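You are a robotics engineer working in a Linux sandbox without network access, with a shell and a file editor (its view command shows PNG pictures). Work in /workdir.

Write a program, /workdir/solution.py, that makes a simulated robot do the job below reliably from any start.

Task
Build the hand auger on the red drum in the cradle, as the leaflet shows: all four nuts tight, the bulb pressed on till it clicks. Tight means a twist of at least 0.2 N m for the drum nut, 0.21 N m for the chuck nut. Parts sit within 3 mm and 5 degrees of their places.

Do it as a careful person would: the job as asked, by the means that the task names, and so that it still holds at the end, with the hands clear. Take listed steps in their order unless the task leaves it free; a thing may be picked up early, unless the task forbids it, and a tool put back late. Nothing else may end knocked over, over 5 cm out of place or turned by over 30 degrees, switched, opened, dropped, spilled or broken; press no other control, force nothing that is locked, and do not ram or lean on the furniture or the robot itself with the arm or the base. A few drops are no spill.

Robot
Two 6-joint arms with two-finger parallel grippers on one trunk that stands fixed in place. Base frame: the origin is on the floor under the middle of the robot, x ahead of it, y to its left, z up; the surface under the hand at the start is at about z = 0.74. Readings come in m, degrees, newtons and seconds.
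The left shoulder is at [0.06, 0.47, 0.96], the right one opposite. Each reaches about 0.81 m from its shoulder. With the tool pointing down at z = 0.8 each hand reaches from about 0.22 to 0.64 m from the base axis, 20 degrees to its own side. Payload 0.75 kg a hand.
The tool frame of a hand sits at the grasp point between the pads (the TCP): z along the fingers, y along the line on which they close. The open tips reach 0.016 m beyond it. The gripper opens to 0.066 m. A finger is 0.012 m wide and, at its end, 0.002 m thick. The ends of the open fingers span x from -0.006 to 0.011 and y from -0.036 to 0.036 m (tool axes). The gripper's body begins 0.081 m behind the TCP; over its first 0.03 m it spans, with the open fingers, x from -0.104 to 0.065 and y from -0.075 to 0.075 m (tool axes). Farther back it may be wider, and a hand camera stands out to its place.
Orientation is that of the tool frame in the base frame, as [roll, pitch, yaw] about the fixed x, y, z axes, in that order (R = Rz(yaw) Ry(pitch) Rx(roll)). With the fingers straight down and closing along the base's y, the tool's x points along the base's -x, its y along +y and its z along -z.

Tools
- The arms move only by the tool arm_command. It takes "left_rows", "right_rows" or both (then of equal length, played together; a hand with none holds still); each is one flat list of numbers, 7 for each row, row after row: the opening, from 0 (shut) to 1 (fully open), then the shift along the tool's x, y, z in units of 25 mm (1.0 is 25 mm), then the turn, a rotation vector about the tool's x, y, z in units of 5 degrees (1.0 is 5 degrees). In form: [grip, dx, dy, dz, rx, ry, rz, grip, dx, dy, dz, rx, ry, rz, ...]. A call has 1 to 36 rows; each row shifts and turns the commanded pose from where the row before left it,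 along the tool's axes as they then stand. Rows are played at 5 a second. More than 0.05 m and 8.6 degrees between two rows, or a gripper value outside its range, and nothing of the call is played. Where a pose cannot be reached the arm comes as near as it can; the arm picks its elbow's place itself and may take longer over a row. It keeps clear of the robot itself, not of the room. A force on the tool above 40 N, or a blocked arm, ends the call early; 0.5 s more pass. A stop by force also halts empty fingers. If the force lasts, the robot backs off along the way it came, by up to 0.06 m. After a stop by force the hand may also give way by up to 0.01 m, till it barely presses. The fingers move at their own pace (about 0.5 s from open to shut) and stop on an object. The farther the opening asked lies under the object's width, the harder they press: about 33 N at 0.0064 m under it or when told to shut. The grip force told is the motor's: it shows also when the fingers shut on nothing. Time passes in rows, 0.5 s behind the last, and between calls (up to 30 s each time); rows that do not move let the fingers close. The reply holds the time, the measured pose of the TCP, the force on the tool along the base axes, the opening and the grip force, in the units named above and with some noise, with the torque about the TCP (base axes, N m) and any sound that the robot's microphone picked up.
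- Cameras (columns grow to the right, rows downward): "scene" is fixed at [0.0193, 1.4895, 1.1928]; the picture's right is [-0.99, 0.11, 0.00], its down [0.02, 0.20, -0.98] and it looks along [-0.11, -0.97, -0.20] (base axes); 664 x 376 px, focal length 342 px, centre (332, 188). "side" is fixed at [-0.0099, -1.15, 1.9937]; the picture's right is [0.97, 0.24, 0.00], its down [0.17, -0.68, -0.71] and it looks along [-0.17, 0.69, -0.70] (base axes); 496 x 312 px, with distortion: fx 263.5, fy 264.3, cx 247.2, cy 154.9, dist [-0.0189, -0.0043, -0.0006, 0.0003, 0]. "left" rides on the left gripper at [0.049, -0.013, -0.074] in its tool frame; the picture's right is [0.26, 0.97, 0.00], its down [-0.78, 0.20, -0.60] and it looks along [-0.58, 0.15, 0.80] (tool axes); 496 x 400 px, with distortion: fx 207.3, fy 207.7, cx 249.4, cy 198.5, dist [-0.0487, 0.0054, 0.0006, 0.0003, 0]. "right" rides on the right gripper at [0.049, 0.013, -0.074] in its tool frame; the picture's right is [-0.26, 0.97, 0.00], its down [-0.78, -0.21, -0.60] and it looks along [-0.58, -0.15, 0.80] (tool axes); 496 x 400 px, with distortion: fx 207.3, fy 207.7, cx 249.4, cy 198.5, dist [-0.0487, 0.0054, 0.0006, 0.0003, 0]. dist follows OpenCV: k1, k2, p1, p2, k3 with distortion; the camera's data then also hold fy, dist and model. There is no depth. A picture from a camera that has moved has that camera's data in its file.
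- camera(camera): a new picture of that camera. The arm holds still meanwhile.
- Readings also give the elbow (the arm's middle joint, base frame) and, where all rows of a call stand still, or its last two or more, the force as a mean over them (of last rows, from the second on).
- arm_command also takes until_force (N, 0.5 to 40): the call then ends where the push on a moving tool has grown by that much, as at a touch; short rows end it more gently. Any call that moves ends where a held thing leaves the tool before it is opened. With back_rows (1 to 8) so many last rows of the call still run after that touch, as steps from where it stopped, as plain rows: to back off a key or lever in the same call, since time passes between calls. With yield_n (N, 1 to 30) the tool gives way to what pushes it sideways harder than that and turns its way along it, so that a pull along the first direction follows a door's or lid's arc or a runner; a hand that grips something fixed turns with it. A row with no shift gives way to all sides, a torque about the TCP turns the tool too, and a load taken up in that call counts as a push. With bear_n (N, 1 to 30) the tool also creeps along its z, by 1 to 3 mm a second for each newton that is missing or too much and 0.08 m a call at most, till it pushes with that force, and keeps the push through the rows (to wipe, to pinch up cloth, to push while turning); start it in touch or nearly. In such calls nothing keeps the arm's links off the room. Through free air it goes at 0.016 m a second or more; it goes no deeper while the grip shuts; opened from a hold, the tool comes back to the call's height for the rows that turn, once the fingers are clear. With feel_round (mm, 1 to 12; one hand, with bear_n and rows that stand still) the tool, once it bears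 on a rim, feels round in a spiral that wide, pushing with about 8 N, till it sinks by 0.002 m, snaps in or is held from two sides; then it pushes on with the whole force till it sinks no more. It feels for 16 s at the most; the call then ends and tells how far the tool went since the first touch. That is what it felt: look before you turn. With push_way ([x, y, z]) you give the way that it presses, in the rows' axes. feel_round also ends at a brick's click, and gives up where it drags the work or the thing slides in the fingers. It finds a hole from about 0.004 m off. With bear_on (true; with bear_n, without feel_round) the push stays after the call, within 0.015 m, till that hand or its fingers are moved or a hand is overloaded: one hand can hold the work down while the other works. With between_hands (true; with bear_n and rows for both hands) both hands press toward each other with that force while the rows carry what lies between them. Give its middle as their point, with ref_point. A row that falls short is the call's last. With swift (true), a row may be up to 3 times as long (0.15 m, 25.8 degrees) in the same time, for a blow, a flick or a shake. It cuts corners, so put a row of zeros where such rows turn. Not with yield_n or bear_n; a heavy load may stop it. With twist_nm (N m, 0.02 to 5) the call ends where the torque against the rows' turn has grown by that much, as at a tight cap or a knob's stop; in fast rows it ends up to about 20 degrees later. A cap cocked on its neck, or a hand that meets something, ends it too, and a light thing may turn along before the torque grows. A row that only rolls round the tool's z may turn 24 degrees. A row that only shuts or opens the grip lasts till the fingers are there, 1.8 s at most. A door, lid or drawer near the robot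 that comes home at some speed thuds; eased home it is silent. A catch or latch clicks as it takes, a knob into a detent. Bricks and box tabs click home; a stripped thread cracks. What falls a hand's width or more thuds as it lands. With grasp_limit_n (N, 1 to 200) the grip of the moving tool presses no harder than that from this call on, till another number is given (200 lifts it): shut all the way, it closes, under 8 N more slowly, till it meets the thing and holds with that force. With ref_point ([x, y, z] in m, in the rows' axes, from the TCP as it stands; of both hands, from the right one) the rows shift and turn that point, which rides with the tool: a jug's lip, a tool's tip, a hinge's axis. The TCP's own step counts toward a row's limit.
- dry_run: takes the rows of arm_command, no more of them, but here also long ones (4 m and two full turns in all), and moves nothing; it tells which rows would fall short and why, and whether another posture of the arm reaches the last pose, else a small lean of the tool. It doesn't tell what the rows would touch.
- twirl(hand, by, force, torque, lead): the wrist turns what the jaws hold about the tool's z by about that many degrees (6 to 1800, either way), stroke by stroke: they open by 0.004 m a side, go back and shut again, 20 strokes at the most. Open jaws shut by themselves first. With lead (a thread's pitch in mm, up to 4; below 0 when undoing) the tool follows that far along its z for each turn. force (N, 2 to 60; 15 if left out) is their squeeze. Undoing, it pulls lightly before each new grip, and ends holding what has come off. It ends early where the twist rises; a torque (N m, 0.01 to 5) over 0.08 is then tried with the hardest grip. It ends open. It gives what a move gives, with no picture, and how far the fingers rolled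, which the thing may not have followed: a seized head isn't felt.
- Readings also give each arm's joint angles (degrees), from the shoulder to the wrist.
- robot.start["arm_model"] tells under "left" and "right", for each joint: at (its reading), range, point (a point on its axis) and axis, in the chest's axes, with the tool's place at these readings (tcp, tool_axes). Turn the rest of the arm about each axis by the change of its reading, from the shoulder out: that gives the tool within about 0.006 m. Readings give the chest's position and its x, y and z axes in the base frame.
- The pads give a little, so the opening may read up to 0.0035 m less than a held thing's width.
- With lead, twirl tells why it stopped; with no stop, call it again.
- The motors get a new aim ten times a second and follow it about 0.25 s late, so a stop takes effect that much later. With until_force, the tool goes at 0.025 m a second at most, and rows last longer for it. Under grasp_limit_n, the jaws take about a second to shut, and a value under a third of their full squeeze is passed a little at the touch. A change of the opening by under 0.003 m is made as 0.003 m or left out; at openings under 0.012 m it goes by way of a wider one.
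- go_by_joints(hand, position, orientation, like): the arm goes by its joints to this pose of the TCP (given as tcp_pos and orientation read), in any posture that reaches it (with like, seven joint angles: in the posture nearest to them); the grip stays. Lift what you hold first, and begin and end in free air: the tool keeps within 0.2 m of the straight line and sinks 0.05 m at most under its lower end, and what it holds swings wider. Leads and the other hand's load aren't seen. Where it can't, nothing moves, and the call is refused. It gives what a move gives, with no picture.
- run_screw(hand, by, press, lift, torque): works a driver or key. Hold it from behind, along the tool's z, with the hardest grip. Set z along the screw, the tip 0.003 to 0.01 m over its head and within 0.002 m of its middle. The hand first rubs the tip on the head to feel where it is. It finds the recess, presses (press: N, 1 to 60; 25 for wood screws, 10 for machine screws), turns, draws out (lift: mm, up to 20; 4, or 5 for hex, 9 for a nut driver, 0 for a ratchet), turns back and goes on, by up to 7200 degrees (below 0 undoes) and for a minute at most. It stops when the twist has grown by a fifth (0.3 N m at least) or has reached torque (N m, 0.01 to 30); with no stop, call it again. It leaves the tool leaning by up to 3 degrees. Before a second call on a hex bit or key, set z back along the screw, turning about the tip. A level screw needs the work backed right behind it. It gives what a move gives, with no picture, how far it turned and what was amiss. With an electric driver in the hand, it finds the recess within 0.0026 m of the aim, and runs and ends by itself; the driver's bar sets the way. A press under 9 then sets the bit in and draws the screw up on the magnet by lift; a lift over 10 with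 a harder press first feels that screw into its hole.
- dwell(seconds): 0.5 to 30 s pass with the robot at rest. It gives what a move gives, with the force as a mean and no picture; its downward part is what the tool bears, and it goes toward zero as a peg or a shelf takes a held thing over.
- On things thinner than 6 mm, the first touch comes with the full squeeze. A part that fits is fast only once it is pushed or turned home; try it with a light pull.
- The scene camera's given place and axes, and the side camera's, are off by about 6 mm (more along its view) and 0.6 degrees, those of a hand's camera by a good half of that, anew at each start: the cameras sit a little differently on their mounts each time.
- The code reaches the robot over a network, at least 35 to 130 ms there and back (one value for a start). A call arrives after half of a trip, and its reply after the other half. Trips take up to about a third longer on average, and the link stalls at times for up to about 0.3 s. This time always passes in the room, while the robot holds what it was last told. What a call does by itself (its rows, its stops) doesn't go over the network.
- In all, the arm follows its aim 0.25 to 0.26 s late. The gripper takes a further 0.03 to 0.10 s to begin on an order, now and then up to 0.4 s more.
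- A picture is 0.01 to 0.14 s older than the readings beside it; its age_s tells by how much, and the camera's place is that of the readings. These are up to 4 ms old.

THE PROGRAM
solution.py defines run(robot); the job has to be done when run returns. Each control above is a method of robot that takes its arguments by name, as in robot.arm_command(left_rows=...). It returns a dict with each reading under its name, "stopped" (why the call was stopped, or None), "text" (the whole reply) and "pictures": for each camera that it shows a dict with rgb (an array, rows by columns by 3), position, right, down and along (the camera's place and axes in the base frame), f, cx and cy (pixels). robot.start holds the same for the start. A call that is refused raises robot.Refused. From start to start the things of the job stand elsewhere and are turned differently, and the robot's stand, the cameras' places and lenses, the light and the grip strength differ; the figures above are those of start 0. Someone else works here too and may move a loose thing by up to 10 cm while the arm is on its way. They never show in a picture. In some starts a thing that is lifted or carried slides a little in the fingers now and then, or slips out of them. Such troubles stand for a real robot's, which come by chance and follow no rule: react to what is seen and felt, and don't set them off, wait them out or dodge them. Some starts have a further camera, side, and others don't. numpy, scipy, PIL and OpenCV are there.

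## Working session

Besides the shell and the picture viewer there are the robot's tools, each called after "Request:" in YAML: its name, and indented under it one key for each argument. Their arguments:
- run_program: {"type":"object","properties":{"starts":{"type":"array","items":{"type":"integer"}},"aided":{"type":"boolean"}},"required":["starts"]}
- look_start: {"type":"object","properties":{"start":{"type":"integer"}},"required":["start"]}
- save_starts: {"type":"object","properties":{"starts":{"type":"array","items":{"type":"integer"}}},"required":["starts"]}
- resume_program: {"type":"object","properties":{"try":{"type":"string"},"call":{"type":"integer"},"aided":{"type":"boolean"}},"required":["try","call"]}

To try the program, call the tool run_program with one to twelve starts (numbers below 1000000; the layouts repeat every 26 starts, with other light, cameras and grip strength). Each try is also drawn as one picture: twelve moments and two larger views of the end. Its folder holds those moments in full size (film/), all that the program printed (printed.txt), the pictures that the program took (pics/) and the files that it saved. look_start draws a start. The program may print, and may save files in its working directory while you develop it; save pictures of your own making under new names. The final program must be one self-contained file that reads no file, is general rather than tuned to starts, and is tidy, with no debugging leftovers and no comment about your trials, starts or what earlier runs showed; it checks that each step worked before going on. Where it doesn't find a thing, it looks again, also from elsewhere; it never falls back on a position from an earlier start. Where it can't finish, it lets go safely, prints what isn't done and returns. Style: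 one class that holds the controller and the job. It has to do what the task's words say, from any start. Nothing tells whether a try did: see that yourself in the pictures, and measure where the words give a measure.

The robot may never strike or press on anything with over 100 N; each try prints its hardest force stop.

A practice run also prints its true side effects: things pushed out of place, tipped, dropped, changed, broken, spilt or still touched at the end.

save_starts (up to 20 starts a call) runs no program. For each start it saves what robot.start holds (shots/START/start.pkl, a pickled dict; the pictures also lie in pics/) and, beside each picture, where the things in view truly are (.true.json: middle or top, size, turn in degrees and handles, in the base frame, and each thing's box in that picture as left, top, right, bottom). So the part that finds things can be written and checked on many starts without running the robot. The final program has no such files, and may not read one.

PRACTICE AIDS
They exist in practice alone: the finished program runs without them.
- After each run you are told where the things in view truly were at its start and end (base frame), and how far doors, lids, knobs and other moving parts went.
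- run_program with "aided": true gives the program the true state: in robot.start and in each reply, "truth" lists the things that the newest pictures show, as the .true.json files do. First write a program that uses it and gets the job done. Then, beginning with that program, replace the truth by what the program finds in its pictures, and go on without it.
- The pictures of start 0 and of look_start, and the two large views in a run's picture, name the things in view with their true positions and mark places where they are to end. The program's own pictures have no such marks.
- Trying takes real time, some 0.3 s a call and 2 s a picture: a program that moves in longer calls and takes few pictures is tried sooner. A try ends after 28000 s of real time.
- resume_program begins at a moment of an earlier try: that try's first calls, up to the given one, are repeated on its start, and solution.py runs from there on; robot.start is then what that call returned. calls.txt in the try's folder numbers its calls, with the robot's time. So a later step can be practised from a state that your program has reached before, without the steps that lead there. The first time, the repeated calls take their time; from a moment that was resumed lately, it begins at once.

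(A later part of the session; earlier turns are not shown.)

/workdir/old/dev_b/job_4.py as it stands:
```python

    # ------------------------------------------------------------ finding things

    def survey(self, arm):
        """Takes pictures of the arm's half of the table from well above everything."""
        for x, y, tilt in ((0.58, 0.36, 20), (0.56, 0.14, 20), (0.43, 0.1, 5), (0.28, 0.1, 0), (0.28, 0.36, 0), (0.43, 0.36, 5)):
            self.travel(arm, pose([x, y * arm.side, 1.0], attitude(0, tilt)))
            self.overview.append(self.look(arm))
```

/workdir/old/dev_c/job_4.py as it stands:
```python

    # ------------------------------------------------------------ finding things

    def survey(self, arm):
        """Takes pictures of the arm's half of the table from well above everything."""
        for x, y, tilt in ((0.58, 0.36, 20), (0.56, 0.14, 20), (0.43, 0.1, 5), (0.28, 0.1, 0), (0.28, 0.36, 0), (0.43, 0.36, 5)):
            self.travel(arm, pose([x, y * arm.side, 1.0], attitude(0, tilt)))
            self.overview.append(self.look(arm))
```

```bash
cd /workdir; cat dev/scan.py dev/job_4.py
```

```text
# ---------------------------------------------------------------- what lies on the table

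HIDDEN, BARE, WOOD, RED, BRASS, DARK, LIGHT = range(7)
COLOURS = {name: np.array(weights, np.float32) for names, weights in [
    (('drum', 'cover'), (0, 0, 0, 1, 0, 0, 0)), (('coil', 'grip', 'nut'), (0, 0, 0, 0, 0, 1, 0.45)),
    (('collet',), (0, 0, 0.6, 0.3, 1, 0.25, 0)), (('ring', 'chuck'), (0, 0, 0, 0, 0, 0.2, 1)),
    (('bulb',), (0, 0, 0, 0, 0, 0.6, 1))] for name in names}
BOARD = 0.749
SPOTS = np.stack(np.meshgrid(GRID[0], GRID[1], [np.float32(0)], indexing='ij'), -1)[:, :, 0]


def label(view):
    """Sorts the pixels by their colour against the table's, which is the commonest greenish one on the table's plane."""
    logs = np.log(cv2.GaussianBlur(view.rgb, (0, 0), 0.8) + 6)
    tones = np.dstack([logs.mean(2), logs[..., 0] - logs[..., 1], logs[..., 2] - logs[..., 1]])
    rows, columns = np.mgrid[2:len(logs):4, 2:logs.shape[1]:4]
    rays = rays_of(view, np.c_[columns.ravel(), rows.ravel()])
    hidden = (np.isfinite(depth_of(view.screens, rays)) | (rays[:, 1] > 0.5)).reshape(rows.shape)
    hidden = cv2.dilate(hidden.astype(np.uint8), np.ones((5, 5)))
    rays = rays @ view.pose[:3, :3].T
    feet = view.pose[:3, 3] + rays * (TABLE - view.pose[2, 3]) / np.minimum(rays[:, 2:], -1e-6)
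    some = tones[rows, columns][(hidden == 0) & (abs(feet[:, :2] - [0.47, 0]) < [0.22, 0.36]).all(1).reshape(rows.shape)]
    some = some[(abs(some[:, 1:] + 0.08) < 0.17).all(1)]
    table = np.array([5, -0.08, -0.08])
    if len(some) > 20:
        table = np.median(some[np.argsort(some[:, 1:].sum(1) - 0.05 * some[:, 0])[:len(some) // 3]], 0)
    for radius in (0.03, 0.03, 0.03):
        near = some[np.linalg.norm(some[:, 1:] - table[1:], axis=1) < radius]
        table = np.median(near, 0) if len(near) > 20 else table
    light, red, blue = np.moveaxis(tones - table, 2, 0)
    rough = np.hypot(cv2.Sobel(light, -1, 1, 0), cv2.Sobel(light, -1, 0, 1)) / 8
    tint = np.hypot(*(cv2.GaussianBlur(cast, (0, 0), 1) for cast in (red, blue)))
    view.labels = np.select(
        [cv2.resize(hidden, logs.shape[1::-1], interpolation=cv2.INTER_NEAREST) > 0, red > 0.55, blue < -0.22 - 0.5 * red,
         (red > 0.17) & (blue < -0.09), light < -0.72, (red + blue > 0.05) & (red - blue < 0.12) | (tint < 0.1) & (rough > 0.08)],
        [HIDDEN, RED, BRASS, WOOD, DARK, LIGHT], BARE).astype(np.uint8)


def votes(views, height):
    """How many of the views see each spot of a level with each label."""
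    counts = np.zeros(SPOTS.shape[:2] + (7,), np.float32)
    for view in views:
        points = carry(inverse(view.pose).astype(np.float32), SPOTS + np.float32([0, 0, height]))
        pixels = np.where(points[..., 2:] > 0.4 * np.linalg.norm(points, axis=2, keepdims=True), project(view, points), -9)
        counts += np.eye(7, dtype=np.float32)[cv2.remap(view.labels, pixels.astype(np.float32), None, cv2.INTER_NEAREST)]
    counts[..., HIDDEN] = 0
    return counts


def silhouette(view, kind, place):
    """The window of a picture that holds a part, and the part's pixels in it; None if it is out of view."""
    seen = inverse(view.pose) @ place
    points = carry(seen, post_points(kind.posts))
    corners = project(view, points[points[:, 2] > 0.4 * np.linalg.norm(points, axis=1)])
    if len(corners):
        low, high = np.maximum(corners.min(0) - 8, 0).astype(int), np.minimum(corners.max(0) + 8, view.labels.shape[::-1]).astype(int)
        stride = 1 + (high - low).max() // 70
        if (high - low).min() > 8:
            window = slice(low[1], high[1], stride), slice(low[0], high[0], stride)
            rows, columns = np.mgrid[window]
            hits = np.isfinite(depth_of([(kind.shape, seen)], rays_of(view, np.c_[columns.ravel(), rows.ravel()])))
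            return Bag(window=window, inside=hits.reshape(rows.shape).astype(np.uint8), stride=stride)
    return None


def grown(shown, pixels):
    size = 2 * int(np.ceil(pixels / shown.stride)) + 1
    return cv2.dilate(shown.inside, cv2.getStructuringElement(cv2.MORPH_ELLIPSE, (size, size))) > 0


def likeness(view, kind, place):
    """How much more a part's outline has its colours than a band around it, the share of it in sight, and how bare it is."""
    shown = silhouette(view, kind, place)
    if shown is None:
        return 0.0, 0.0, 0.0
    labels = view.labels[shown.window]
    inside, band = labels[(shown.inside > 0) & (labels != HIDDEN)], labels[grown(shown, 5) & ~grown(shown, 2) & (labels != HIDDEN)]
    if len(inside) < 12 or len(band) < 6:
        return 0.0, 0.0, 0.0
    edge = np.r_[shown.inside[[0, -1]].ravel(), shown.inside[:, [0, -1]].ravel()].mean()
    share = len(inside) / shown.inside.sum() * max(1 - 4 * edge, 0)
    return COLOURS[kind.name][inside].mean() - COLOURS[kind.name][band].mean(), share, np.mean(inside == BARE)


def blank(view, kind, place):
    """Hides the pixels that a part accounts for."""
    shown = silhouette(view, kind, place)
    if shown:
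        box = tuple(slice(part.start, part.stop) for part in shown.window)
        labels = view.labels[box]
        covered = cv2.resize(grown(shown, 2.5).astype(np.uint8), labels.shape[::-1], interpolation=cv2.INTER_NEAREST) > 0
        labels[covered & ((COLOURS[kind.name][labels] > 0.4) | (labels == LIGHT))] = HIDDEN


def rests(kind, toppled):
    """The poses in which a part stands, or else may lie, on a level at the origin."""
    if not toppled:
        return [pose(rotation=turn('z', yaw)) for yaw in np.arange(0, kind.period or 1, 10)]
    top = kind.posts[:, 4].max()
    if kind is GRIP:
        ways = [turn('z', yaw) @ turn('x', roll) for yaw in range(0, 360, 10) for roll in (90, -90, 180)]
    else:
        ways = [turn('z', yaw) @ turn('y', 76 if kind is BULB else 90) for yaw in range(0, 360, 30)] + [turn('x', 180)]
    return [pose(-(way @ UP * top / 2) * [1, 1, 0] - UP * (post_points(kind.posts) @ way[2]).min(), way) for way in ways]


def candidates(views, kind, toppled, allowed):
    """The places where a part's outline from above best fits the spots that have its colours, the best first."""
    levels, scores, foot = {}, [], RIM if kind is DRUM else TABLE
    poses = rests(kind, toppled)
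    reach = int(np.linalg.norm(post_points(kind.posts)[:, :2], axis=1).max() / GRID_STEP) + (12 if toppled else 5)
    cells = np.mgrid[-reach:reach + 1, -reach:reach + 1, :1][..., 0].reshape(3, -1).T * GRID_STEP
    for rest in poses:
        height = round(foot + carry(rest, UP * kind.posts[0, 3:].mean())[2] + 0.002, 3)
        if height not in levels:
            counts = votes(views, height)
            levels[height] = (counts @ COLOURS[kind.name] / (counts.sum(2) + 0.3)) ** 2
        inside = np.isfinite(depth_of([(kind.shape, pose(-UP * 3) @ rest)], unit(cells - UP * 3))).reshape(2 * reach + 1, -1)
        band = (distance_transform_edt(~inside) < 3.2) & ~inside
        scores.append(cv2.filter2D(levels[height], -1, inside / inside.sum() - band / band.sum()) * allowed)
    best, way = np.max(scores, 0), np.argmax(scores, 0)
    peaks = np.argwhere((best == cv2.dilate(best, np.ones((7, 7)))) & (best > max(0.3 * best.max(), 0.03)))
    peaks = sorted(map(tuple, peaks), key=lambda peak: -best[peak])
    return [pose(SPOTS[peak] + UP * foot) @ poses[way[peak]] for peak in peaks]


def table_top(counts):
    """The spots within the table's outline, and those on a board."""
    seen = counts.sum(2) + 0.3
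    bare = cv2.morphologyEx((counts[..., BARE] / seen > 0.6).astype(np.uint8), cv2.MORPH_OPEN, np.ones((5, 5)))
    count, pieces, stats, _ = cv2.connectedComponentsWithStats(bare)
    near = np.bincount(pieces[(abs(SPOTS[..., :2] - [0.47, 0]) < [0.2, 0.3]).all(2)], minlength=count)
    bare &= near[pieces] > 0
    wood = (counts[..., WOOD] / seen > 0.6).astype(np.uint8)
    boards = cv2.findContours(cv2.morphologyEx(wood, cv2.MORPH_OPEN, np.ones((7, 7))), cv2.RETR_EXTERNAL, cv2.CHAIN_APPROX_SIMPLE)[0]
    table = cv2.fillConvexPoly(np.zeros_like(bare), cv2.convexHull(cv2.findNonZero(bare)), 1) if bare.any() else bare
    return table > 0, (cv2.fillPoly(np.zeros_like(bare), [cv2.convexHull(board) for board in boards], 1) > 0) & (table > 0)


def clutter_of(views, allowed, boards):
    """A grid of distances from the boards and from whatever else the views cannot see past; that is taken to taper upward."""
    solid, tops = allowed.copy(), np.zeros(allowed.shape, np.float32)
    for height in TABLE + np.arange(0.008, 0.1, 0.008):
        counts = votes(views, height)
        solid &= counts[..., RED:].sum(2) > 5 * counts[..., BARE:RED].sum(2) + 1
        tops[solid] = height + 0.006 if height < TABLE + 0.09 else 1.05
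    solid = cv2.morphologyEx((tops > 0).astype(np.uint8), cv2.MORPH_OPEN, np.ones((2, 2))) > 0
    tops = np.maximum(np.minimum(tops, TABLE + 0.035 + 1.3 * GRID_STEP * distance_transform_edt(solid)) * solid, BOARD * boards)
    space = bare_space()
    for top in np.r_[BOARD, TABLE + np.arange(0.014, 0.06, 0.008), TABLE + np.arange(0.07, 0.3, 0.025)]:
        if (tops >= top - 0.004).any():
            aside = (distance_transform_edt(tops < top - 0.004) - 0.5) * GRID_STEP
            np.minimum(space, np.maximum(aside[..., None], GRID[2] - top).astype(np.float32), out=space)
    return space

    # ------------------------------------------------------------ finding things

    def sweep(self, arm, shift):
        """Pictures of the arm's half of the table from well above everything."""
        views, space = [], self.space(arm)
        self.set_grip(arm, OPENING, 0)
        for x, y, tilt in ((0.5, 0.34, 15), (0.49, 0.11, 18), (0.4, 0.09, 0), (0.28, 0.09, 0), (0.28, 0.34, 0), (0.4, 0.34, 0)):
            tools = np.array([pose([x - back, (y + shift) * arm.side, z], attitude(0, tilt))
                              for z in (1.0, 1.03, 1.06) for back in (0, 0.02, 0.04)])
            costs = strain(backward(arm, tools)) + 100 * (self.room(arm, tools, self.body(arm), space) < 0.025)
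            if costs.min() < 2:
                self.travel(arm, tools[np.argmax(costs < 2)])
                views.append(self.look(arm))
        return views

    def weigh(self, kind, place, views):
        """Fits a guess at a part's place to the views that show it best, and rates the outcome by colours and edges."""
        shares = np.array([likeness(view, kind, place)[1] for view in views])
        near = [np.linalg.norm(view.pose[:3, 3] - place[:3, 3]) for view in views]
        chosen = [views[k] for k in np.argsort(near - shares)[:4] if shares[k] > 0.5 * shares.max()]
        if not chosen:
            return Bag(rating=0.0, place=place)
        found = self.refine(kind, place, chosen, reach=4)
        colours, shares, _ = np.array([likeness(view, kind, found.place) for view in chosen]).T
        found.rating = 0.6 * colours @ shares / (shares.sum() + 0.1) + 0.4 * found.score
        found.colour = colours @ shares / (shares.sum() + 0.1)
        return found

    def spot(self, kind, views, allowed, boards):
        """The best rated place of a part of some kind; it is tried lying down too unless it clearly stands."""
        best = Bag(rating=0.0)
        for toppled in (False, True) if kind.posts[0, 2] < 0.02 else (False,):
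            for place in candidates(views, kind, toppled, allowed)[:3]:
                raised = boards[tuple(np.searchsorted(GRID[k][:-1], place[k, 3]) for k in (0, 1))]
                found = self.weigh(kind, pose(UP * (BOARD - TABLE) * raised) @ place, views)
                found.rating -= 0.04 * toppled
                self.cands.append((kind.name, toppled, found))
                best = max(best, found, key=lambda result: result.rating)
        return best

    def locate(self, views):
        """Finds the loose parts and the clutter in some views; tells the parts that were not found."""
        for view in views:
            view.pose = self.eye(view.arm, view.q)
            label(view)
        self.table, boards = table_top(votes(views, TABLE + 0.004))
        fixed = [thing for thing in self.things if thing.seat is not None]
        allowed = self.table & (stamp(bare_space(), np.vstack([posts_of(thing.kind, thing.place) for thing in fixed]))[..., 2] > 0)
        for view, thing in product(views, fixed):
            blank(view, thing.kind, thing.place)
        missing, self.things = [], fixed
        for thing in sorted((part for part in self.parts if part.seat is None), key=lambda part: -part.kind.bulk):
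            found = self.spot(thing.kind, views, allowed & (abs(SPOTS[..., 1]) < 0.56), boards)
            thing.rating = found.rating
            if found.rating < 0.3:
                missing.append(thing)
                continue
            thing.place = found.place
            self.things.append(thing)
            for view in views:
                blank(view, thing.kind, thing.place)
        taken = stamp(bare_space(), np.vstack([posts_of(thing.kind, thing.place) for thing in self.things]))[..., :8].min(2) < 0.006
        self.clutter = clutter_of(views, self.table & ~taken, boards & ~taken)
        return missing
```

```bash
cd /workdir; cat dev/job_0.py
```

```text
# ---------------------------------------------------------------- the job

OFFSET_SPREAD = np.array([1.5, 1.5, 2, 3, 3, 3, 0.006, 0.006, 0.006, 0.25, 0.25, 0.25])


class Trouble(Exception):
    """A step that did not work out."""


class Job:
    """The controller of the two arms and the steps of building the auger."""

    def __init__(self, robot):
        self.robot = robot
        self.arms = [Bag(name=name, side=side, shoulder=np.array([0.06, 0.47 * side, 0.96]), grip=1.0, way=np.zeros(6),
                         offsets=np.zeros(12), held=None, parked=False) for name, side in (('left', 1), ('right', -1))]
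        self.things, self.sightings, self.overview, self.drum, self.clutter = [], [], [], None, bare_space()
        self.sense(robot.start)
        for arm in self.arms:
            self.reckon(arm)
            arm.mount = inverse(forward(arm, arm.q)) @ make_view(robot.start['pictures'][arm.name]).pose

    # ------------------------------------------------------------ moving

    def sense(self, reply):
        self.reply = reply
        for arm in self.arms:
            rotation = Rotation.from_euler('xyz', reply[arm.name + '_orientation'], degrees=True).as_matrix()
            arm.q = backward(arm, pose(reply[arm.name + '_tcp_pos'], rotation))
            arm.opening = reply[arm.name + '_opening']

    @staticmethod
    def tool(arm, q=None, offsets=None):
        """Where the tool truly is at some joint readings, by default the present ones."""
        offsets = arm.offsets if offsets is None else offsets
        return pose(offsets[6:9]) @ forward(arm, (arm.q if q is None else q) + offsets[:6])

    def eye(self, arm, q=None, offsets=None):
        offsets = arm.offsets if offsets is None else offsets
        return self.tool(arm, q, offsets) @ pose(rotation=spin(offsets[9:])) @ arm.mount

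    @staticmethod
    def joints(arm, tool):
        """The joint readings that put the tool at a pose, or None if it is out of reach."""
        q = backward(arm, pose(-arm.offsets[6:9]) @ tool) - arm.offsets[:6]
        return q if (LOWEST < q).all() and (q < HIGHEST).all() else None

    @staticmethod
    def lead(arm, q, way, push=0.0):
        """How far the joints' aims must lie beyond their places, against weight and friction and to push with a force."""
        levers = np.degrees(jacobian(arm, q)[:3])
        load = levers.T @ (UP * (arm.held.kind.weight if arm.held else 0) + push)
        return levers[2] * SAG + (load + way * np.maximum(FRICTION + 0.2 * load * np.sign(levers[2]), 0)) / STIFFNESS

    def reckon(self, arm):
        """Finds the joints' aims from the motors' torques, after a call that has moved them by itself."""
        force, torque = (np.array(self.reply[arm.name + name]) for name in ('_force', '_ft_torque'))
        slope = jacobian(arm, arm.q, (0, 0, -HAND))
        torques = -np.r_[np.degrees(slope[:3, :3]).T @ force, slope[3:, 3:].T @ torque]
        arm.aim = arm.q + np.degrees(jacobian(arm, arm.q)[2]) * SAG + (torques - IDLE_TORQUE) / STIFFNESS
        arm.way = np.zeros(6)

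    def play(self, arm, aims, **options):
        """Sends aims for the joints as rows; tells whether all of them were played."""
        rows, last = [], arm.aim
        for aim in aims:
            distance, angle = apart(forward(arm, last), forward(arm, aim))
            stages = np.linspace(last, aim, int(max(distance / 0.04, angle / 7.5)) + 2)
            for a, b in zip(stages, stages[1:]):
                step = inverse(forward(arm, a)) @ forward(arm, b)
                rows.append([arm.grip, *step[:3, 3] / 0.025, *spin_of(step[:3, :3]) / 5])
            last = aim
        arm.aim = last
        for first in range(0, len(rows), 36):
            flat = [float(value) for row in rows[first:first + 36] for value in row]
            self.sense(self.robot.arm_command(**{arm.name + '_rows': flat}, **options))
            if self.reply['stopped']:
                self.reckon(arm)
            if arm.held and (arm.opening < 0.5 * arm.held.hold.width or 'left the tool' in (self.reply['stopped'] or '')):
                thing, arm.held = arm.held, None
                thing.place = pose([*(self.tool(arm) @ thing.grasp)[:2, 3], TABLE])
                raise Trouble(f'the {thing.kind.name} slipped out of the fingers')
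            if self.reply['stopped']:
                return False
        return True

    def drive(self, arm, steps, rest=0, **options):
        """Plays steps of joint readings and pushes; a row before each turning back takes up the big joints' friction."""
        aims, last = [], arm.q
        for q, push in steps:
            if q is None:
                raise Trouble('a way is out of reach')
            if abs(q - last).max() > 1e-6:
                way = np.tanh((q - last) / ONSET)
                if abs(way - arm.way)[1:3].max() > 0.6:
                    aims.append(last + self.lead(arm, last, way, push))
                arm.way = way
            aims.append(q + self.lead(arm, q, arm.way, push))
            last = q
        return self.play(arm, aims + aims[-1:] * rest, **options)

    def follow(self, arm, path, pace=0.03, rest=1, gain=0.7):
        """Leads the arm through joint readings, by pace metres a row at the most."""
        stages = [arm.q]
        for q in path:
            distance, angle = apart(forward(arm, stages[-1]), forward(arm, q))
            count = int(max(distance / pace, angle / 6.5, abs(q - stages[-1]).max() / 6.5)) + 1
            stages += list(np.linspace(stages[-1], q, count + 1)[1:])
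        done = self.drive(arm, [(q, 0.0) for q in stages[1:]], rest)
        if done:
            self.rebase(arm, stages[-1], gain)
        return done

    @staticmethod
    def rebase(arm, q, gain):
        """Puts part of the joints' distance from q down to their aims not being where they were thought to be."""
        arm.aim = arm.aim + gain * (arm.q - q)

    def straight(self, arm, start, end, step=0.02):
        """Joint readings along a straight line of the tool."""
        distance, angle = apart(start, end)
        count = int(max(distance / step, angle / 6)) + 1
        path = [self.joints(arm, between(start, end, (k + 1) / count)) for k in range(count)]
        if any(q is None for q in path):
            raise Trouble('a straight way is out of reach')
        return path

    def line(self, arm, tool, pace=0.02):
        return self.follow(arm, self.straight(arm, self.tool(arm), tool, pace), 1.1 * pace)

    def miss(self, arm, tool, point):
        """The shift of a point of the tool, and the turn, that lead to a pose."""
        now = self.tool(arm)
        return np.r_[carry(tool, point) - carry(now, point), spin_of(tool[:3, :3] @ now[:3, :3].T)]

    def trim(self, arm, tool, point, upright=0.3, turning=(0.5, 0.5, 0.5), push=0.0):
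        """One fine move toward a pose; the shoulder, whose friction is large, turns back only where it must."""
        weights = np.r_[1 / MM, 1 / MM, upright / MM, turning]
        slope, miss = jacobian(arm, arm.q + arm.offsets[:6], point) * weights[:, None], self.miss(arm, tool, point) * weights
        step, spared = (np.linalg.solve(slope.T @ slope + np.diag(reluctance), slope.T @ miss)
                        for reluctance in ([0.1] * 6, [0.1, 1e6, 0.1, 0.1, 0.1, 0.1]))
        way = np.tanh(step / ONSET)
        if step[1] * arm.way[1] <= 0 and np.linalg.norm(miss - slope @ spared) < 1:
            step, way = spared, np.tanh(spared / ONSET)
            way[1] = 0.5 * np.sign(arm.way[1])
        q, arm.way = arm.q + step, way
        self.play(arm, [q + self.lead(arm, q, way, push)] * 2)
        return q

    def settle(self, arm, tool, point=PAD, across=0.5 * MM, along=1.5 * MM, tries=5, **options):
        """Corrects the arm in free air till a point of the tool is at its place; tells how far off it is sideways."""
        for attempt in range(tries):
            self.rebase(arm, self.trim(arm, tool, point, 0.7 * across / along, **options), 0.4)
            miss = self.miss(arm, tool, point)
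            if np.hypot(*miss[:2]) < across and abs(miss[2]) < along:
                break
        return np.hypot(*miss[:2])

    def set_grip(self, arm, opening, rows=2):
        """Opens or shuts the fingers to a width in metres; with no rows, that happens in the next move."""
        arm.grip = float(np.clip(opening / OPENING, 0, 1))
        self.play(arm, [arm.aim] * rows)

    # ------------------------------------------------------------ keeping clear

    def space(self, arm, but=()):
        """A grid of distances from the clutter, the known things and the other hand."""
        space, other = self.clutter.copy(), self.other(arm)
        for thing in self.things:
            if not any(thing is spared for spared in (arm.held, *but)):
                stamp(space, posts_of(thing.kind, thing.place))
        if not other.parked:
            stamp(space, [(x, y, radius, 0, z + radius)
                          for (x, y, z), radius in zip(carry(self.tool(other), HAND_BALLS[:, :3]), HAND_BALLS[:, 3])])
        return space

    def other(self, arm):
        return self.arms[arm.side > 0]

    def room(self, arm, tools, body, space):
        """How clear some points of the tool, and the forearm, are at each of some poses."""
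        swings = np.nan_to_num(backward(arm, pose(-arm.offsets[6:9]) @ tools)[:, :2])
        elbows = arm.shoulder + Rotation.from_euler('ZY', swings, degrees=True).apply(UPPER_ARM)
        forearms = np.linspace(elbows, tools[:, :3, 3] - HAND * tools[:, :3, 2], 15, axis=1)
        return np.minimum(clearance(space, tools, body), gaps(space, forearms).min(1) - FOREARM_RADIUS)

    @staticmethod
    def body(arm):
        """Points on the hand and on what it holds, in the tool's frame."""
        if not arm.held:
            return hand_points(arm.side, max(arm.opening, arm.grip * OPENING))
        return np.vstack([hand_points(arm.side, arm.opening), carry(arm.held.grasp, post_points(arm.held.kind.posts))])

    def raised(self, arm, tool, height):
        """The joint readings with the tool lifted to a height, and drawn in as far as reach demands."""
        inward = unit((arm.shoulder - tool[:3, 3]) * [1, 1, 0])
        for back in np.arange(0, 0.2, 0.01):
            q = self.joints(arm, pose(UP * max(height - tool[2, 3], 0) + back * inward) @ tool)
            if q is not None:
                return q
        return self.joints(arm, tool)

    def route(self, arm, goal):
        """Joint readings at the corners of the lowest clear way to a pose, or of the least tight one."""
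        ends, body, space = np.array([self.tool(arm), goal]), self.body(arm), self.space(arm)
        rooms, best = self.room(arm, ends, body, space), (np.inf, None)
        for height in np.r_[0, np.arange(ends[:, 2, 3].min() + 0.03, 1.25, 0.03)]:
            corners = [self.raised(arm, end, height) for end in ends if end[2, 3] < height]
            corners = [arm.q] + [q for q in corners if q is not None] + [self.joints(arm, goal)]
            tools = np.array([self.tool(arm, q) for a, b in zip(corners, corners[1:])
                              for q in np.linspace(a, b, 2 + int((abs(b - a) / [2, 2, 2, 4, 4, 6]).max()))[1:]])
            away = tools[:, None, :3, 3] - ends[:, :3, 3]
            need = np.minimum((rooms - MM + 0.2 * np.linalg.norm(away, axis=2)).min(1), 0.025)
            floor = np.minimum(TABLE - 0.02 + 1.5 * np.linalg.norm(away[..., :2], axis=2).min(1), 0.83)
            lowest = (tools[:, 2, :3] @ body.T).min(1) + tools[:, 2, 3]
            short = np.maximum(need - self.room(arm, tools, body, space), floor - lowest).max()
            if short < best[0]:
                best = short, corners[1:]
            if short <= 0:
                break
        return best[1]

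    def travel(self, arm, goal, pace=0.035, alone=True):
        """Takes the tool to a pose; unless it is to stay, the other arm first gets out of the way."""
        if self.joints(arm, goal) is None:
            raise Trouble('a place is out of reach')
        if alone:
            self.park(self.other(arm))
        arm.parked = False
        for _ in range(3):
            if self.follow(arm, self.route(arm, goal), pace) and apart(self.tool(arm), goal)[0] < 0.02:
                return
        raise Trouble('the arm does not get where it should')

    def park(self, arm):
        if not arm.parked:
            self.travel(arm, pose([0.3, 0.47 * arm.side, 1.05], attitude(0, 0)), alone=False)
            arm.parked = True

    # ------------------------------------------------------------ looking

    def look(self, arm):
        view = make_view(self.robot.camera(camera=arm.name)['pictures'][arm.name])
        view.arm, view.q, view.opening, view.pose = arm, arm.q, arm.opening, self.eye(arm)
        view.mount = inverse(self.tool(arm)) @ view.pose
        view.screens = list(zip(FINGERS, finger_places(arm.mount, arm.opening)))
        return view

    def gauge_camera(self, arm):
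        """Finds how the camera sits on the hand, from the fingers seen against the wall."""
        best = 0.0, arm.mount
        for azimuth, tilt in ((0, 70), (-25, 60), (15, 45)):
            self.travel(arm, pose([0.45, 0.3 * arm.side, 1.1], attitude(azimuth * arm.side, tilt)))
            views = []
            for opening in (OPENING, 0.033, 0.016):
                self.set_grip(arm, opening)
                views.append(self.look(arm))
            self.set_grip(arm, OPENING)
            mount, score = fit_mount(views, arm.mount)
            best = max(best, (score, mount), key=lambda pair: pair[0])
            if score > 0.85:
                break
        arm.mount = best[1]

    def vantage(self, arm, target, swing, tilt, roll, spot):
        """A clear tool pose that has a target at a spot of the tool's frame, or farther along the camera's ray through it."""
        radial = heading(target - arm.shoulder)
        body, space = self.body(arm), self.space(arm)
        for farther in np.arange(1, 2.5, 0.1):
            rotation = attitude(radial + swing, tilt, roll)
            tool = pose(target - rotation @ (arm.mount[:3, 3] + farther * (spot - arm.mount[:3, 3])), rotation)
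            q = self.joints(arm, tool)
            if q is not None and 28 < q[2] < 135 and self.room(arm, tool[None], body, space)[0] > 0.02:
                return tool
        return None

    def sight_drum(self, view, reach, yaws=(0,)):
        found = sight(view, DRUM.shape, inverse(view.pose) @ self.drum.place, reach, yaws)
        if found and found.score > 0.55:
            noise = 4 * found.covariance + np.diag(np.array([0.3 * MM] * 3 + [0.1] * 3) ** 2)
            self.sightings.append(Bag(arm=view.arm, q=view.q, place=found.place, weight=np.linalg.inv(np.linalg.cholesky(noise))))
            self.reconcile()
        return found

    def reconcile(self):
        """Finds the joints' offsets and the drum's place that best explain all sightings of the drum."""
        def misfit(x):
            drum = pose(x[24:27], turn('z', x[27]))
            rows = [x[:24] / np.tile(OFFSET_SPREAD, 2), [(x[26] - RIM) / 0.002]]
            for seen in self.sightings:
                place = inverse(self.eye(seen.arm, seen.q, x[:12] if seen.arm.side > 0 else x[12:24])) @ drum
                change = cv2.Rodrigues(place[:3, :3] @ seen.place[:3, :3].T)[0].ravel()
                rows.append(seen.weight @ np.r_[(place - seen.place)[:3, 3], np.degrees(change)])
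            return np.concatenate(rows)

        start = np.r_[self.arms[0].offsets, self.arms[1].offsets, self.drum.place[:3, 3], heading(self.drum.place[:3, 0])]
        scale = np.r_[OFFSET_SPREAD, OFFSET_SPREAD, 0.006, 0.006, 0.006, 2]
        self.fitted = least_squares(misfit, start, x_scale=scale, loss='soft_l1', f_scale=2, max_nfev=8)
        x = self.fitted.x
        self.arms[0].offsets, self.arms[1].offsets, self.drum.place = x[:12], x[12:24], pose(x[24:27], turn('z', x[27]))

    def gauge_arm(self, arm):
        """Looks at the drum from many sides, to learn how the arm's readings are off."""
        count = 0
        for swing, tilt, roll in ((0, 25, 0), (0, 10, 40), (35, 35, 0), (45, 55, 15), (0, 55, 0), (-45, 55, -15),
                                  (-35, 35, 0), (0, 15, -45), (0, 40, 0)):
            tool = self.vantage(arm, self.drum.place[:3, 3], swing, tilt, roll, np.array([0.005, 0, 0.14]))
            if tool is not None:
                self.travel(arm, tool)
                found = self.sight_drum(self.look(arm), 40 if count < 2 else 15, np.arange(-12, 13, 4) if count < 2 else (-4, 0, 4))
                count += bool(found and found.score > 0.55)
        if count < 3:
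            raise Trouble('the drum is not seen well enough')
```

```bash
cd /workdir; cat dev/job_1.py
```

```text
    # ------------------------------------------------------------ choosing grasps

    def stance(self, arm, paths, opening, space, tips=0.5 * MM):
        """The cost of taking the tool through each of some rows of poses; it is endless where that cannot be done."""
        tools, points = paths.reshape(-1, 4, 4), hand_points(arm.side, opening)
        strains = strain(backward(arm, pose(-arm.offsets[6:9]) @ tools) - arm.offsets[:6])
        costs, tip = strains.reshape(paths.shape[:2]).max(1), points[:, 2] >= -0.005
        for part, least, enough, price in ((points[~tip][::30], 2.5 * MM, 0, 0), (points[tip], tips, 0.004, 100),
                                           (points[~tip], 2.5 * MM, 0.014, 130)):
            some = np.flatnonzero(costs < np.inf)
            if len(some):
                room = self.room(arm, paths[some].reshape(-1, 4, 4), part, space).reshape(len(some), -1).min(1)
                costs[some] += np.where(room < least, np.inf, price * np.maximum(enough - room, 0))
        return costs

    def grasp_costs(self, arm, way, places, wanted, space, margin=MARGIN):
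        """The cost of each wanted grasp, by tilt and azimuth in the part's frame, for holding a part at all of some places."""
        wanted = wanted & way.clear & (abs((places[0] @ way.tools)[..., 2, 1]) < 0.2)
        costs = np.full(wanted.shape, np.inf)
        costs[wanted] = self.stance(arm, np.array(places) @ way.tools[wanted][:, None], way.width + margin, space)
        return costs

    def table_costs(self, way, place, wanted, spaces):
        """The grasp costs of both arms for a part on the table."""
        places = [pose(UP * rise) @ place for rise in (0, HOVER / 2, HOVER)]
        return np.array([self.grasp_costs(arm, way, places, mask, space) for arm, mask, space in zip(self.arms, wanted, spaces)])

    def best_move(self, thing, way, starts, ends, target):
        """The cheapest arm and grasp for taking a part to a target, given the grasp costs at both ends."""
        later = (ends[:, :, None, :] + target.spin_cost(AZIMUTHS[None, :] - AZIMUTHS[:, None])).min(3)
        costs = starts + later + abs(TILTS - thing.kind.tilt)[:, None] / 30
        side, i, k = np.unravel_index(costs.argmin(), costs.shape)
        return Bag(cost=costs.min(), arm=self.arms[side], way=way, grasp=way.tools[i, k], target=target)

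    def plan(self, thing, goal, direct=True):
        """The best next move that takes a part toward a goal: straight there, or to a better place on the table."""
        holds, spaces = thing.kind.holds, [self.space(arm, [thing]) for arm in self.arms]
        ends = np.array([self.grasp_costs(arm, holds[0], goal.places, USUAL[0], space, 0.004) for arm, space in zip(self.arms, spaces)])
        starts = [self.table_costs(way, thing.place, [True, True], spaces) for way in holds]
        best = self.best_move(thing, holds[0], starts[0], ends if direct else ends + np.inf, goal)
        for place in self.resting_places(thing, spaces[0]) if best.cost > 4.5 and np.min(starts) < np.inf else ():
            rest = self.goal(thing, place, 0.0, HOVER)
            onward = self.best_move(thing, holds[0], self.table_costs(holds[0], place, USUAL | (not upright(place)), spaces), ends, goal)
            for way, start in zip(holds, starts):
                move = self.best_move(thing, way, start, self.table_costs(way, place, (start < np.inf).any(2, keepdims=True), spaces), rest)
                move.cost += min(onward.cost, 30) + 2 + (way is not holds[0]) + bool(way.aside)
                best = min(best, move, key=lambda option: option.cost)
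            if best.cost < np.min(starts) + 5.5:
                break
        if best.cost == np.inf:
            raise Trouble(f'there is no way to grip the {thing.kind.name}')
        return best

    @staticmethod
    def goal(thing, place, low, high, free=False):
        """A place for a part, reached from between two heights above it; a free part may be turned there afterwards."""
        period = thing.kind.period if upright(place) else 360

        def spin_cost(turned):
            off = abs(wrap(turned, period or 5))
            return np.where(off < 2.5, 0.0, 1 + off / 80 if free else np.inf)

        return Bag(place=place, places=[pose(UP * low) @ place, pose(UP * high) @ place], spin_cost=spin_cost)

    def resting_places(self, thing, space):
        """Clear places on the table where both hands get at a part, the best first."""
        radius = thing.kind.posts[0, 2]
        spots = np.array([(x, y, TABLE) for x in np.arange(0.3, 0.5, 0.02) for y in np.arange(-0.3, 0.3, 0.02)])
        room = gaps(space, spots) - radius
        far = np.max([np.linalg.norm((spots - arm.shoulder)[:, :2], axis=1) for arm in self.arms], 0)
        chosen = []
        for k in np.argsort(10 * np.maximum(far, 0.52) - 30 * room):
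            if room[k] > 0.022 and len(chosen) < 4 and all(np.linalg.norm(spots[k] - other) > 0.05 for other in chosen):
                chosen.append(spots[k])
        yaws = (-60, 120, -30, 150, 60, -120, 0, 180, 90, -90) if thing.kind.period == 360 else (0,)
        places = [pose(spot, turn('z', yaw)) for spot in chosen for yaw in yaws]
        if not upright(thing.place):
            places += [pose(spot + UP * radius, turn('z', yaw) @ turn('y', 90)) for spot in chosen[:2] for yaw in (140, -40, -140)]
        return [place for place in places if gaps(space, carry(place, post_points(thing.kind.posts))).min() > 0.011]

    # ------------------------------------------------------------ handling parts

    @staticmethod
    def refine(kind, place, views, spread=(4 * MM, 4 * MM, 3 * MM), reach=12):
        """Fits a resting thing's place to the edges in some views."""
        anchor = UP * kind.posts[0, 3:].mean()
        normal, offset = np.diag(1 / np.array(spread) ** 2), np.zeros(3)
        for view in views:
            seen = inverse(view.pose) @ place
            edges = contour(view, kind.shape, seen, view.screens)
            if len(edges.local) > 10:
                middle = carry(seen, anchor)
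                ray = view.pose[:3, :3] @ rays_of(view, project(view, middle) + best_shift(view, edges, reach)[0])
                across = (np.eye(3) - np.outer(ray, ray)) * (view.focal[0] / np.linalg.norm(middle)) ** 2
                normal += across
                offset += across @ (view.pose[:3, 3] - carry(place, anchor))

        def moved(x):
            return nudged(place @ pose(anchor), x) @ pose(-anchor)

        lean = 0.3 if upright(place) else 3
        found = fit(lambda x: [(view, kind.shape, inverse(view.pose) @ moved(x), view.screens) for view in views],
                    [*spread, lean, lean, 0.001 if abs(place[2, 2]) > 0.95 and not kind.period else 4 + 2 * lean],
                    (4, 3, 2, 1.5, 1.5), np.r_[np.linalg.solve(normal, offset), 0, 0, 0])
        found.place = moved(found.x)
        return found

    @staticmethod
    def regrasped(thing, change):
        """A held part's pose in the tool after it has shifted and turned between the pads."""
        pivot = pose(thing.hold.pad)
        return nudged(pivot, change) @ inverse(pivot) @ thing.grasp

    def gauge_grasp(self, arm):
        """Fits how the held part sits in the fingers, also where it has slid in them."""
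        view, thing = self.look(arm), arm.held

        def layout(x):
            return [(view, thing.kind.shape, inverse(view.mount) @ self.regrasped(thing, x), view.screens)]

        found = fit(layout, [1.5 * MM, 0.5 * MM, 1.5 * MM, 0.7, 1.5, 0.7], (5, 4, 3, 2, 1.5, 1.5))
        if found.score < 0.6:
            slid = [fit(layout, [4 * MM, 0.5 * MM, 4 * MM, 1.5, 6, 1.5], (8, 6, 4, 3, 2, 1.5, 1.5), [x, 0, z, 0, pitch, 0])
                    for x, z, pitch in ((0, 0, 0), (0.003, 0.003, 0), (-0.003, 0.003, 0), (0, 0, 7), (0, 0, -7))]
            found = max([found] + slid, key=lambda result: result.score - 0.05 * (result is not found))
        thing.grasp = self.regrasped(thing, found.x)
        return found

    def pick(self, thing, move):
        """Grips a part and lifts it; tells whether it was still where it had been seen."""
        arm, way, grasp = move.arm, move.way, move.grasp
        self.set_grip(arm, way.width + MARGIN, 0)
        self.travel(arm, pose(UP * HOVER) @ thing.place @ grasp)
        views = [self.look(arm)]
        if self.refine(thing, views).score < 0.28:
            return False
        self.line(arm, pose(UP * (0.008 if way.aside else 0.004)) @ thing.place @ grasp, 0.01)
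        views.append(self.look(arm))
        if self.refine(thing, views, reach=6).score < 0.28:
            self.line(arm, pose(UP * HOVER) @ self.tool(arm), 0.01)
            return False
        self.settle(arm, thing.place @ grasp, way.pad, MM, MM, 4)
        thing.hold, thing.grasp = way, inverse(self.tool(arm)) @ thing.place
        thing.grasp[1, 3] -= carry(thing.grasp @ grasp, way.pad)[1]
        self.set_grip(arm, 0, 4)
        if abs(arm.opening - way.width + MM) < 0.004:
            arm.held = thing
        else:
            self.set_grip(arm, way.width + MARGIN)
        self.line(arm, pose(UP * 0.03) @ self.tool(arm), 0.008)
        if arm.held:
            self.gauge_grasp(arm)
        return bool(arm.held)

    def bring(self, arm, goal):
        """Carries the held part to above a goal, turned as suits the arm; tells by how much it is turned."""
        thing = arm.held
        turns = pose(rotation=np.array([turn('z', azimuth) for azimuth in AZIMUTHS]))
        paths = np.array(goal.places) @ (turns @ inverse(thing.grasp))[:, None]
        costs = goal.spin_cost(AZIMUTHS) + self.stance(arm, paths, thing.hold.width + 0.004, self.space(arm), -2 * MM)
        if costs.min() == np.inf:
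            raise Trouble(f'the {thing.kind.name} sits badly in the fingers')
        self.travel(arm, paths[costs.argmin(), 1], 0.028)
        self.gauge_grasp(arm)
        return turns[costs.argmin()]

    def lower(self, arm, goal, point, stage=0.015):
        """Lowers the tool upright onto a pose in stages; tells how far above it something stopped it."""
        above = -self.miss(arm, goal, point)[2]
        while above > MM:
            aim = above - stage if above > 1.3 * stage else 0
            path = self.straight(arm, pose(UP * above) @ goal, pose(UP * aim) @ goal, stage / 3)
            self.follow(arm, path, gain=0)
            start, above = above, -self.miss(arm, goal, point)[2]
            if aim == 0 or above - aim > max(4 * MM, 0.4 * (start - aim)):
                break
            self.rebase(arm, path[-1], 0.5)
        return above

    def release(self, arm, place, margin=0.008):
        """Lets go of the held part, which is now at a place, and lifts the hand off it."""
        thing, arm.held = arm.held, None
        thing.place = place
        self.drive(arm, [(arm.q, 0.0)])
        self.set_grip(arm, thing.hold.width + margin)
        self.follow(arm, [self.raised(arm, self.tool(arm), self.tool(arm)[2, 3] + rise) for rise in (0.01, 0.02, 0.035)], 0.012)

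    def set_down(self, arm, goal):
        """Stands the held part on the table."""
        place = goal.place @ self.bring(arm, goal)
        self.lower(arm, pose(-UP * 0.007) @ place @ inverse(arm.held.grasp), arm.held.hold.pad, 0.012)
        self.release(arm, place)

    def fetch(self, thing, goal, direct=True):
        """Gets a part into the fingers of an arm that can take it to a goal, by way of the table where it must.

        If it is not to go there directly, it is only moved to a better place.
        """
        for _ in range(7):
            self.find(thing)
            move = self.plan(thing, goal, direct)
            if self.pick(thing, move):
                if move.target is not goal:
                    self.set_down(move.arm, move.target)
                if move.target is goal or not direct:
                    return move.arm
        raise Trouble(f'the {thing.kind.name} could not be picked up')

    def hemmed_in(self, thing, earlier):
        """Whether a part will be hard to grip once some earlier ones are built in."""
        spaces = [self.space(arm, [thing, *earlier]) for arm in self.arms]
        for space, part in product(spaces, earlier):
            stamp(space, posts_of(part.kind, self.drum.place @ part.step.seat))
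        return self.table_costs(thing.kind.holds[0], thing.place, [True, True], spaces).min() > 4

    def gather(self):
        """Moves the small parts that will be hard to get at later to better places, as far as that can be done now."""
        loose = [thing for thing in self.parts if thing.seat is None]
        for k, thing in enumerate(loose):
            if thing.kind is not COIL and thing.kind is not COVER and self.hemmed_in(thing, loose[:k]):
                try:
                    self.fetch(thing, self.target(thing), False)
                except Trouble as trouble:
                    self.say(trouble)
```

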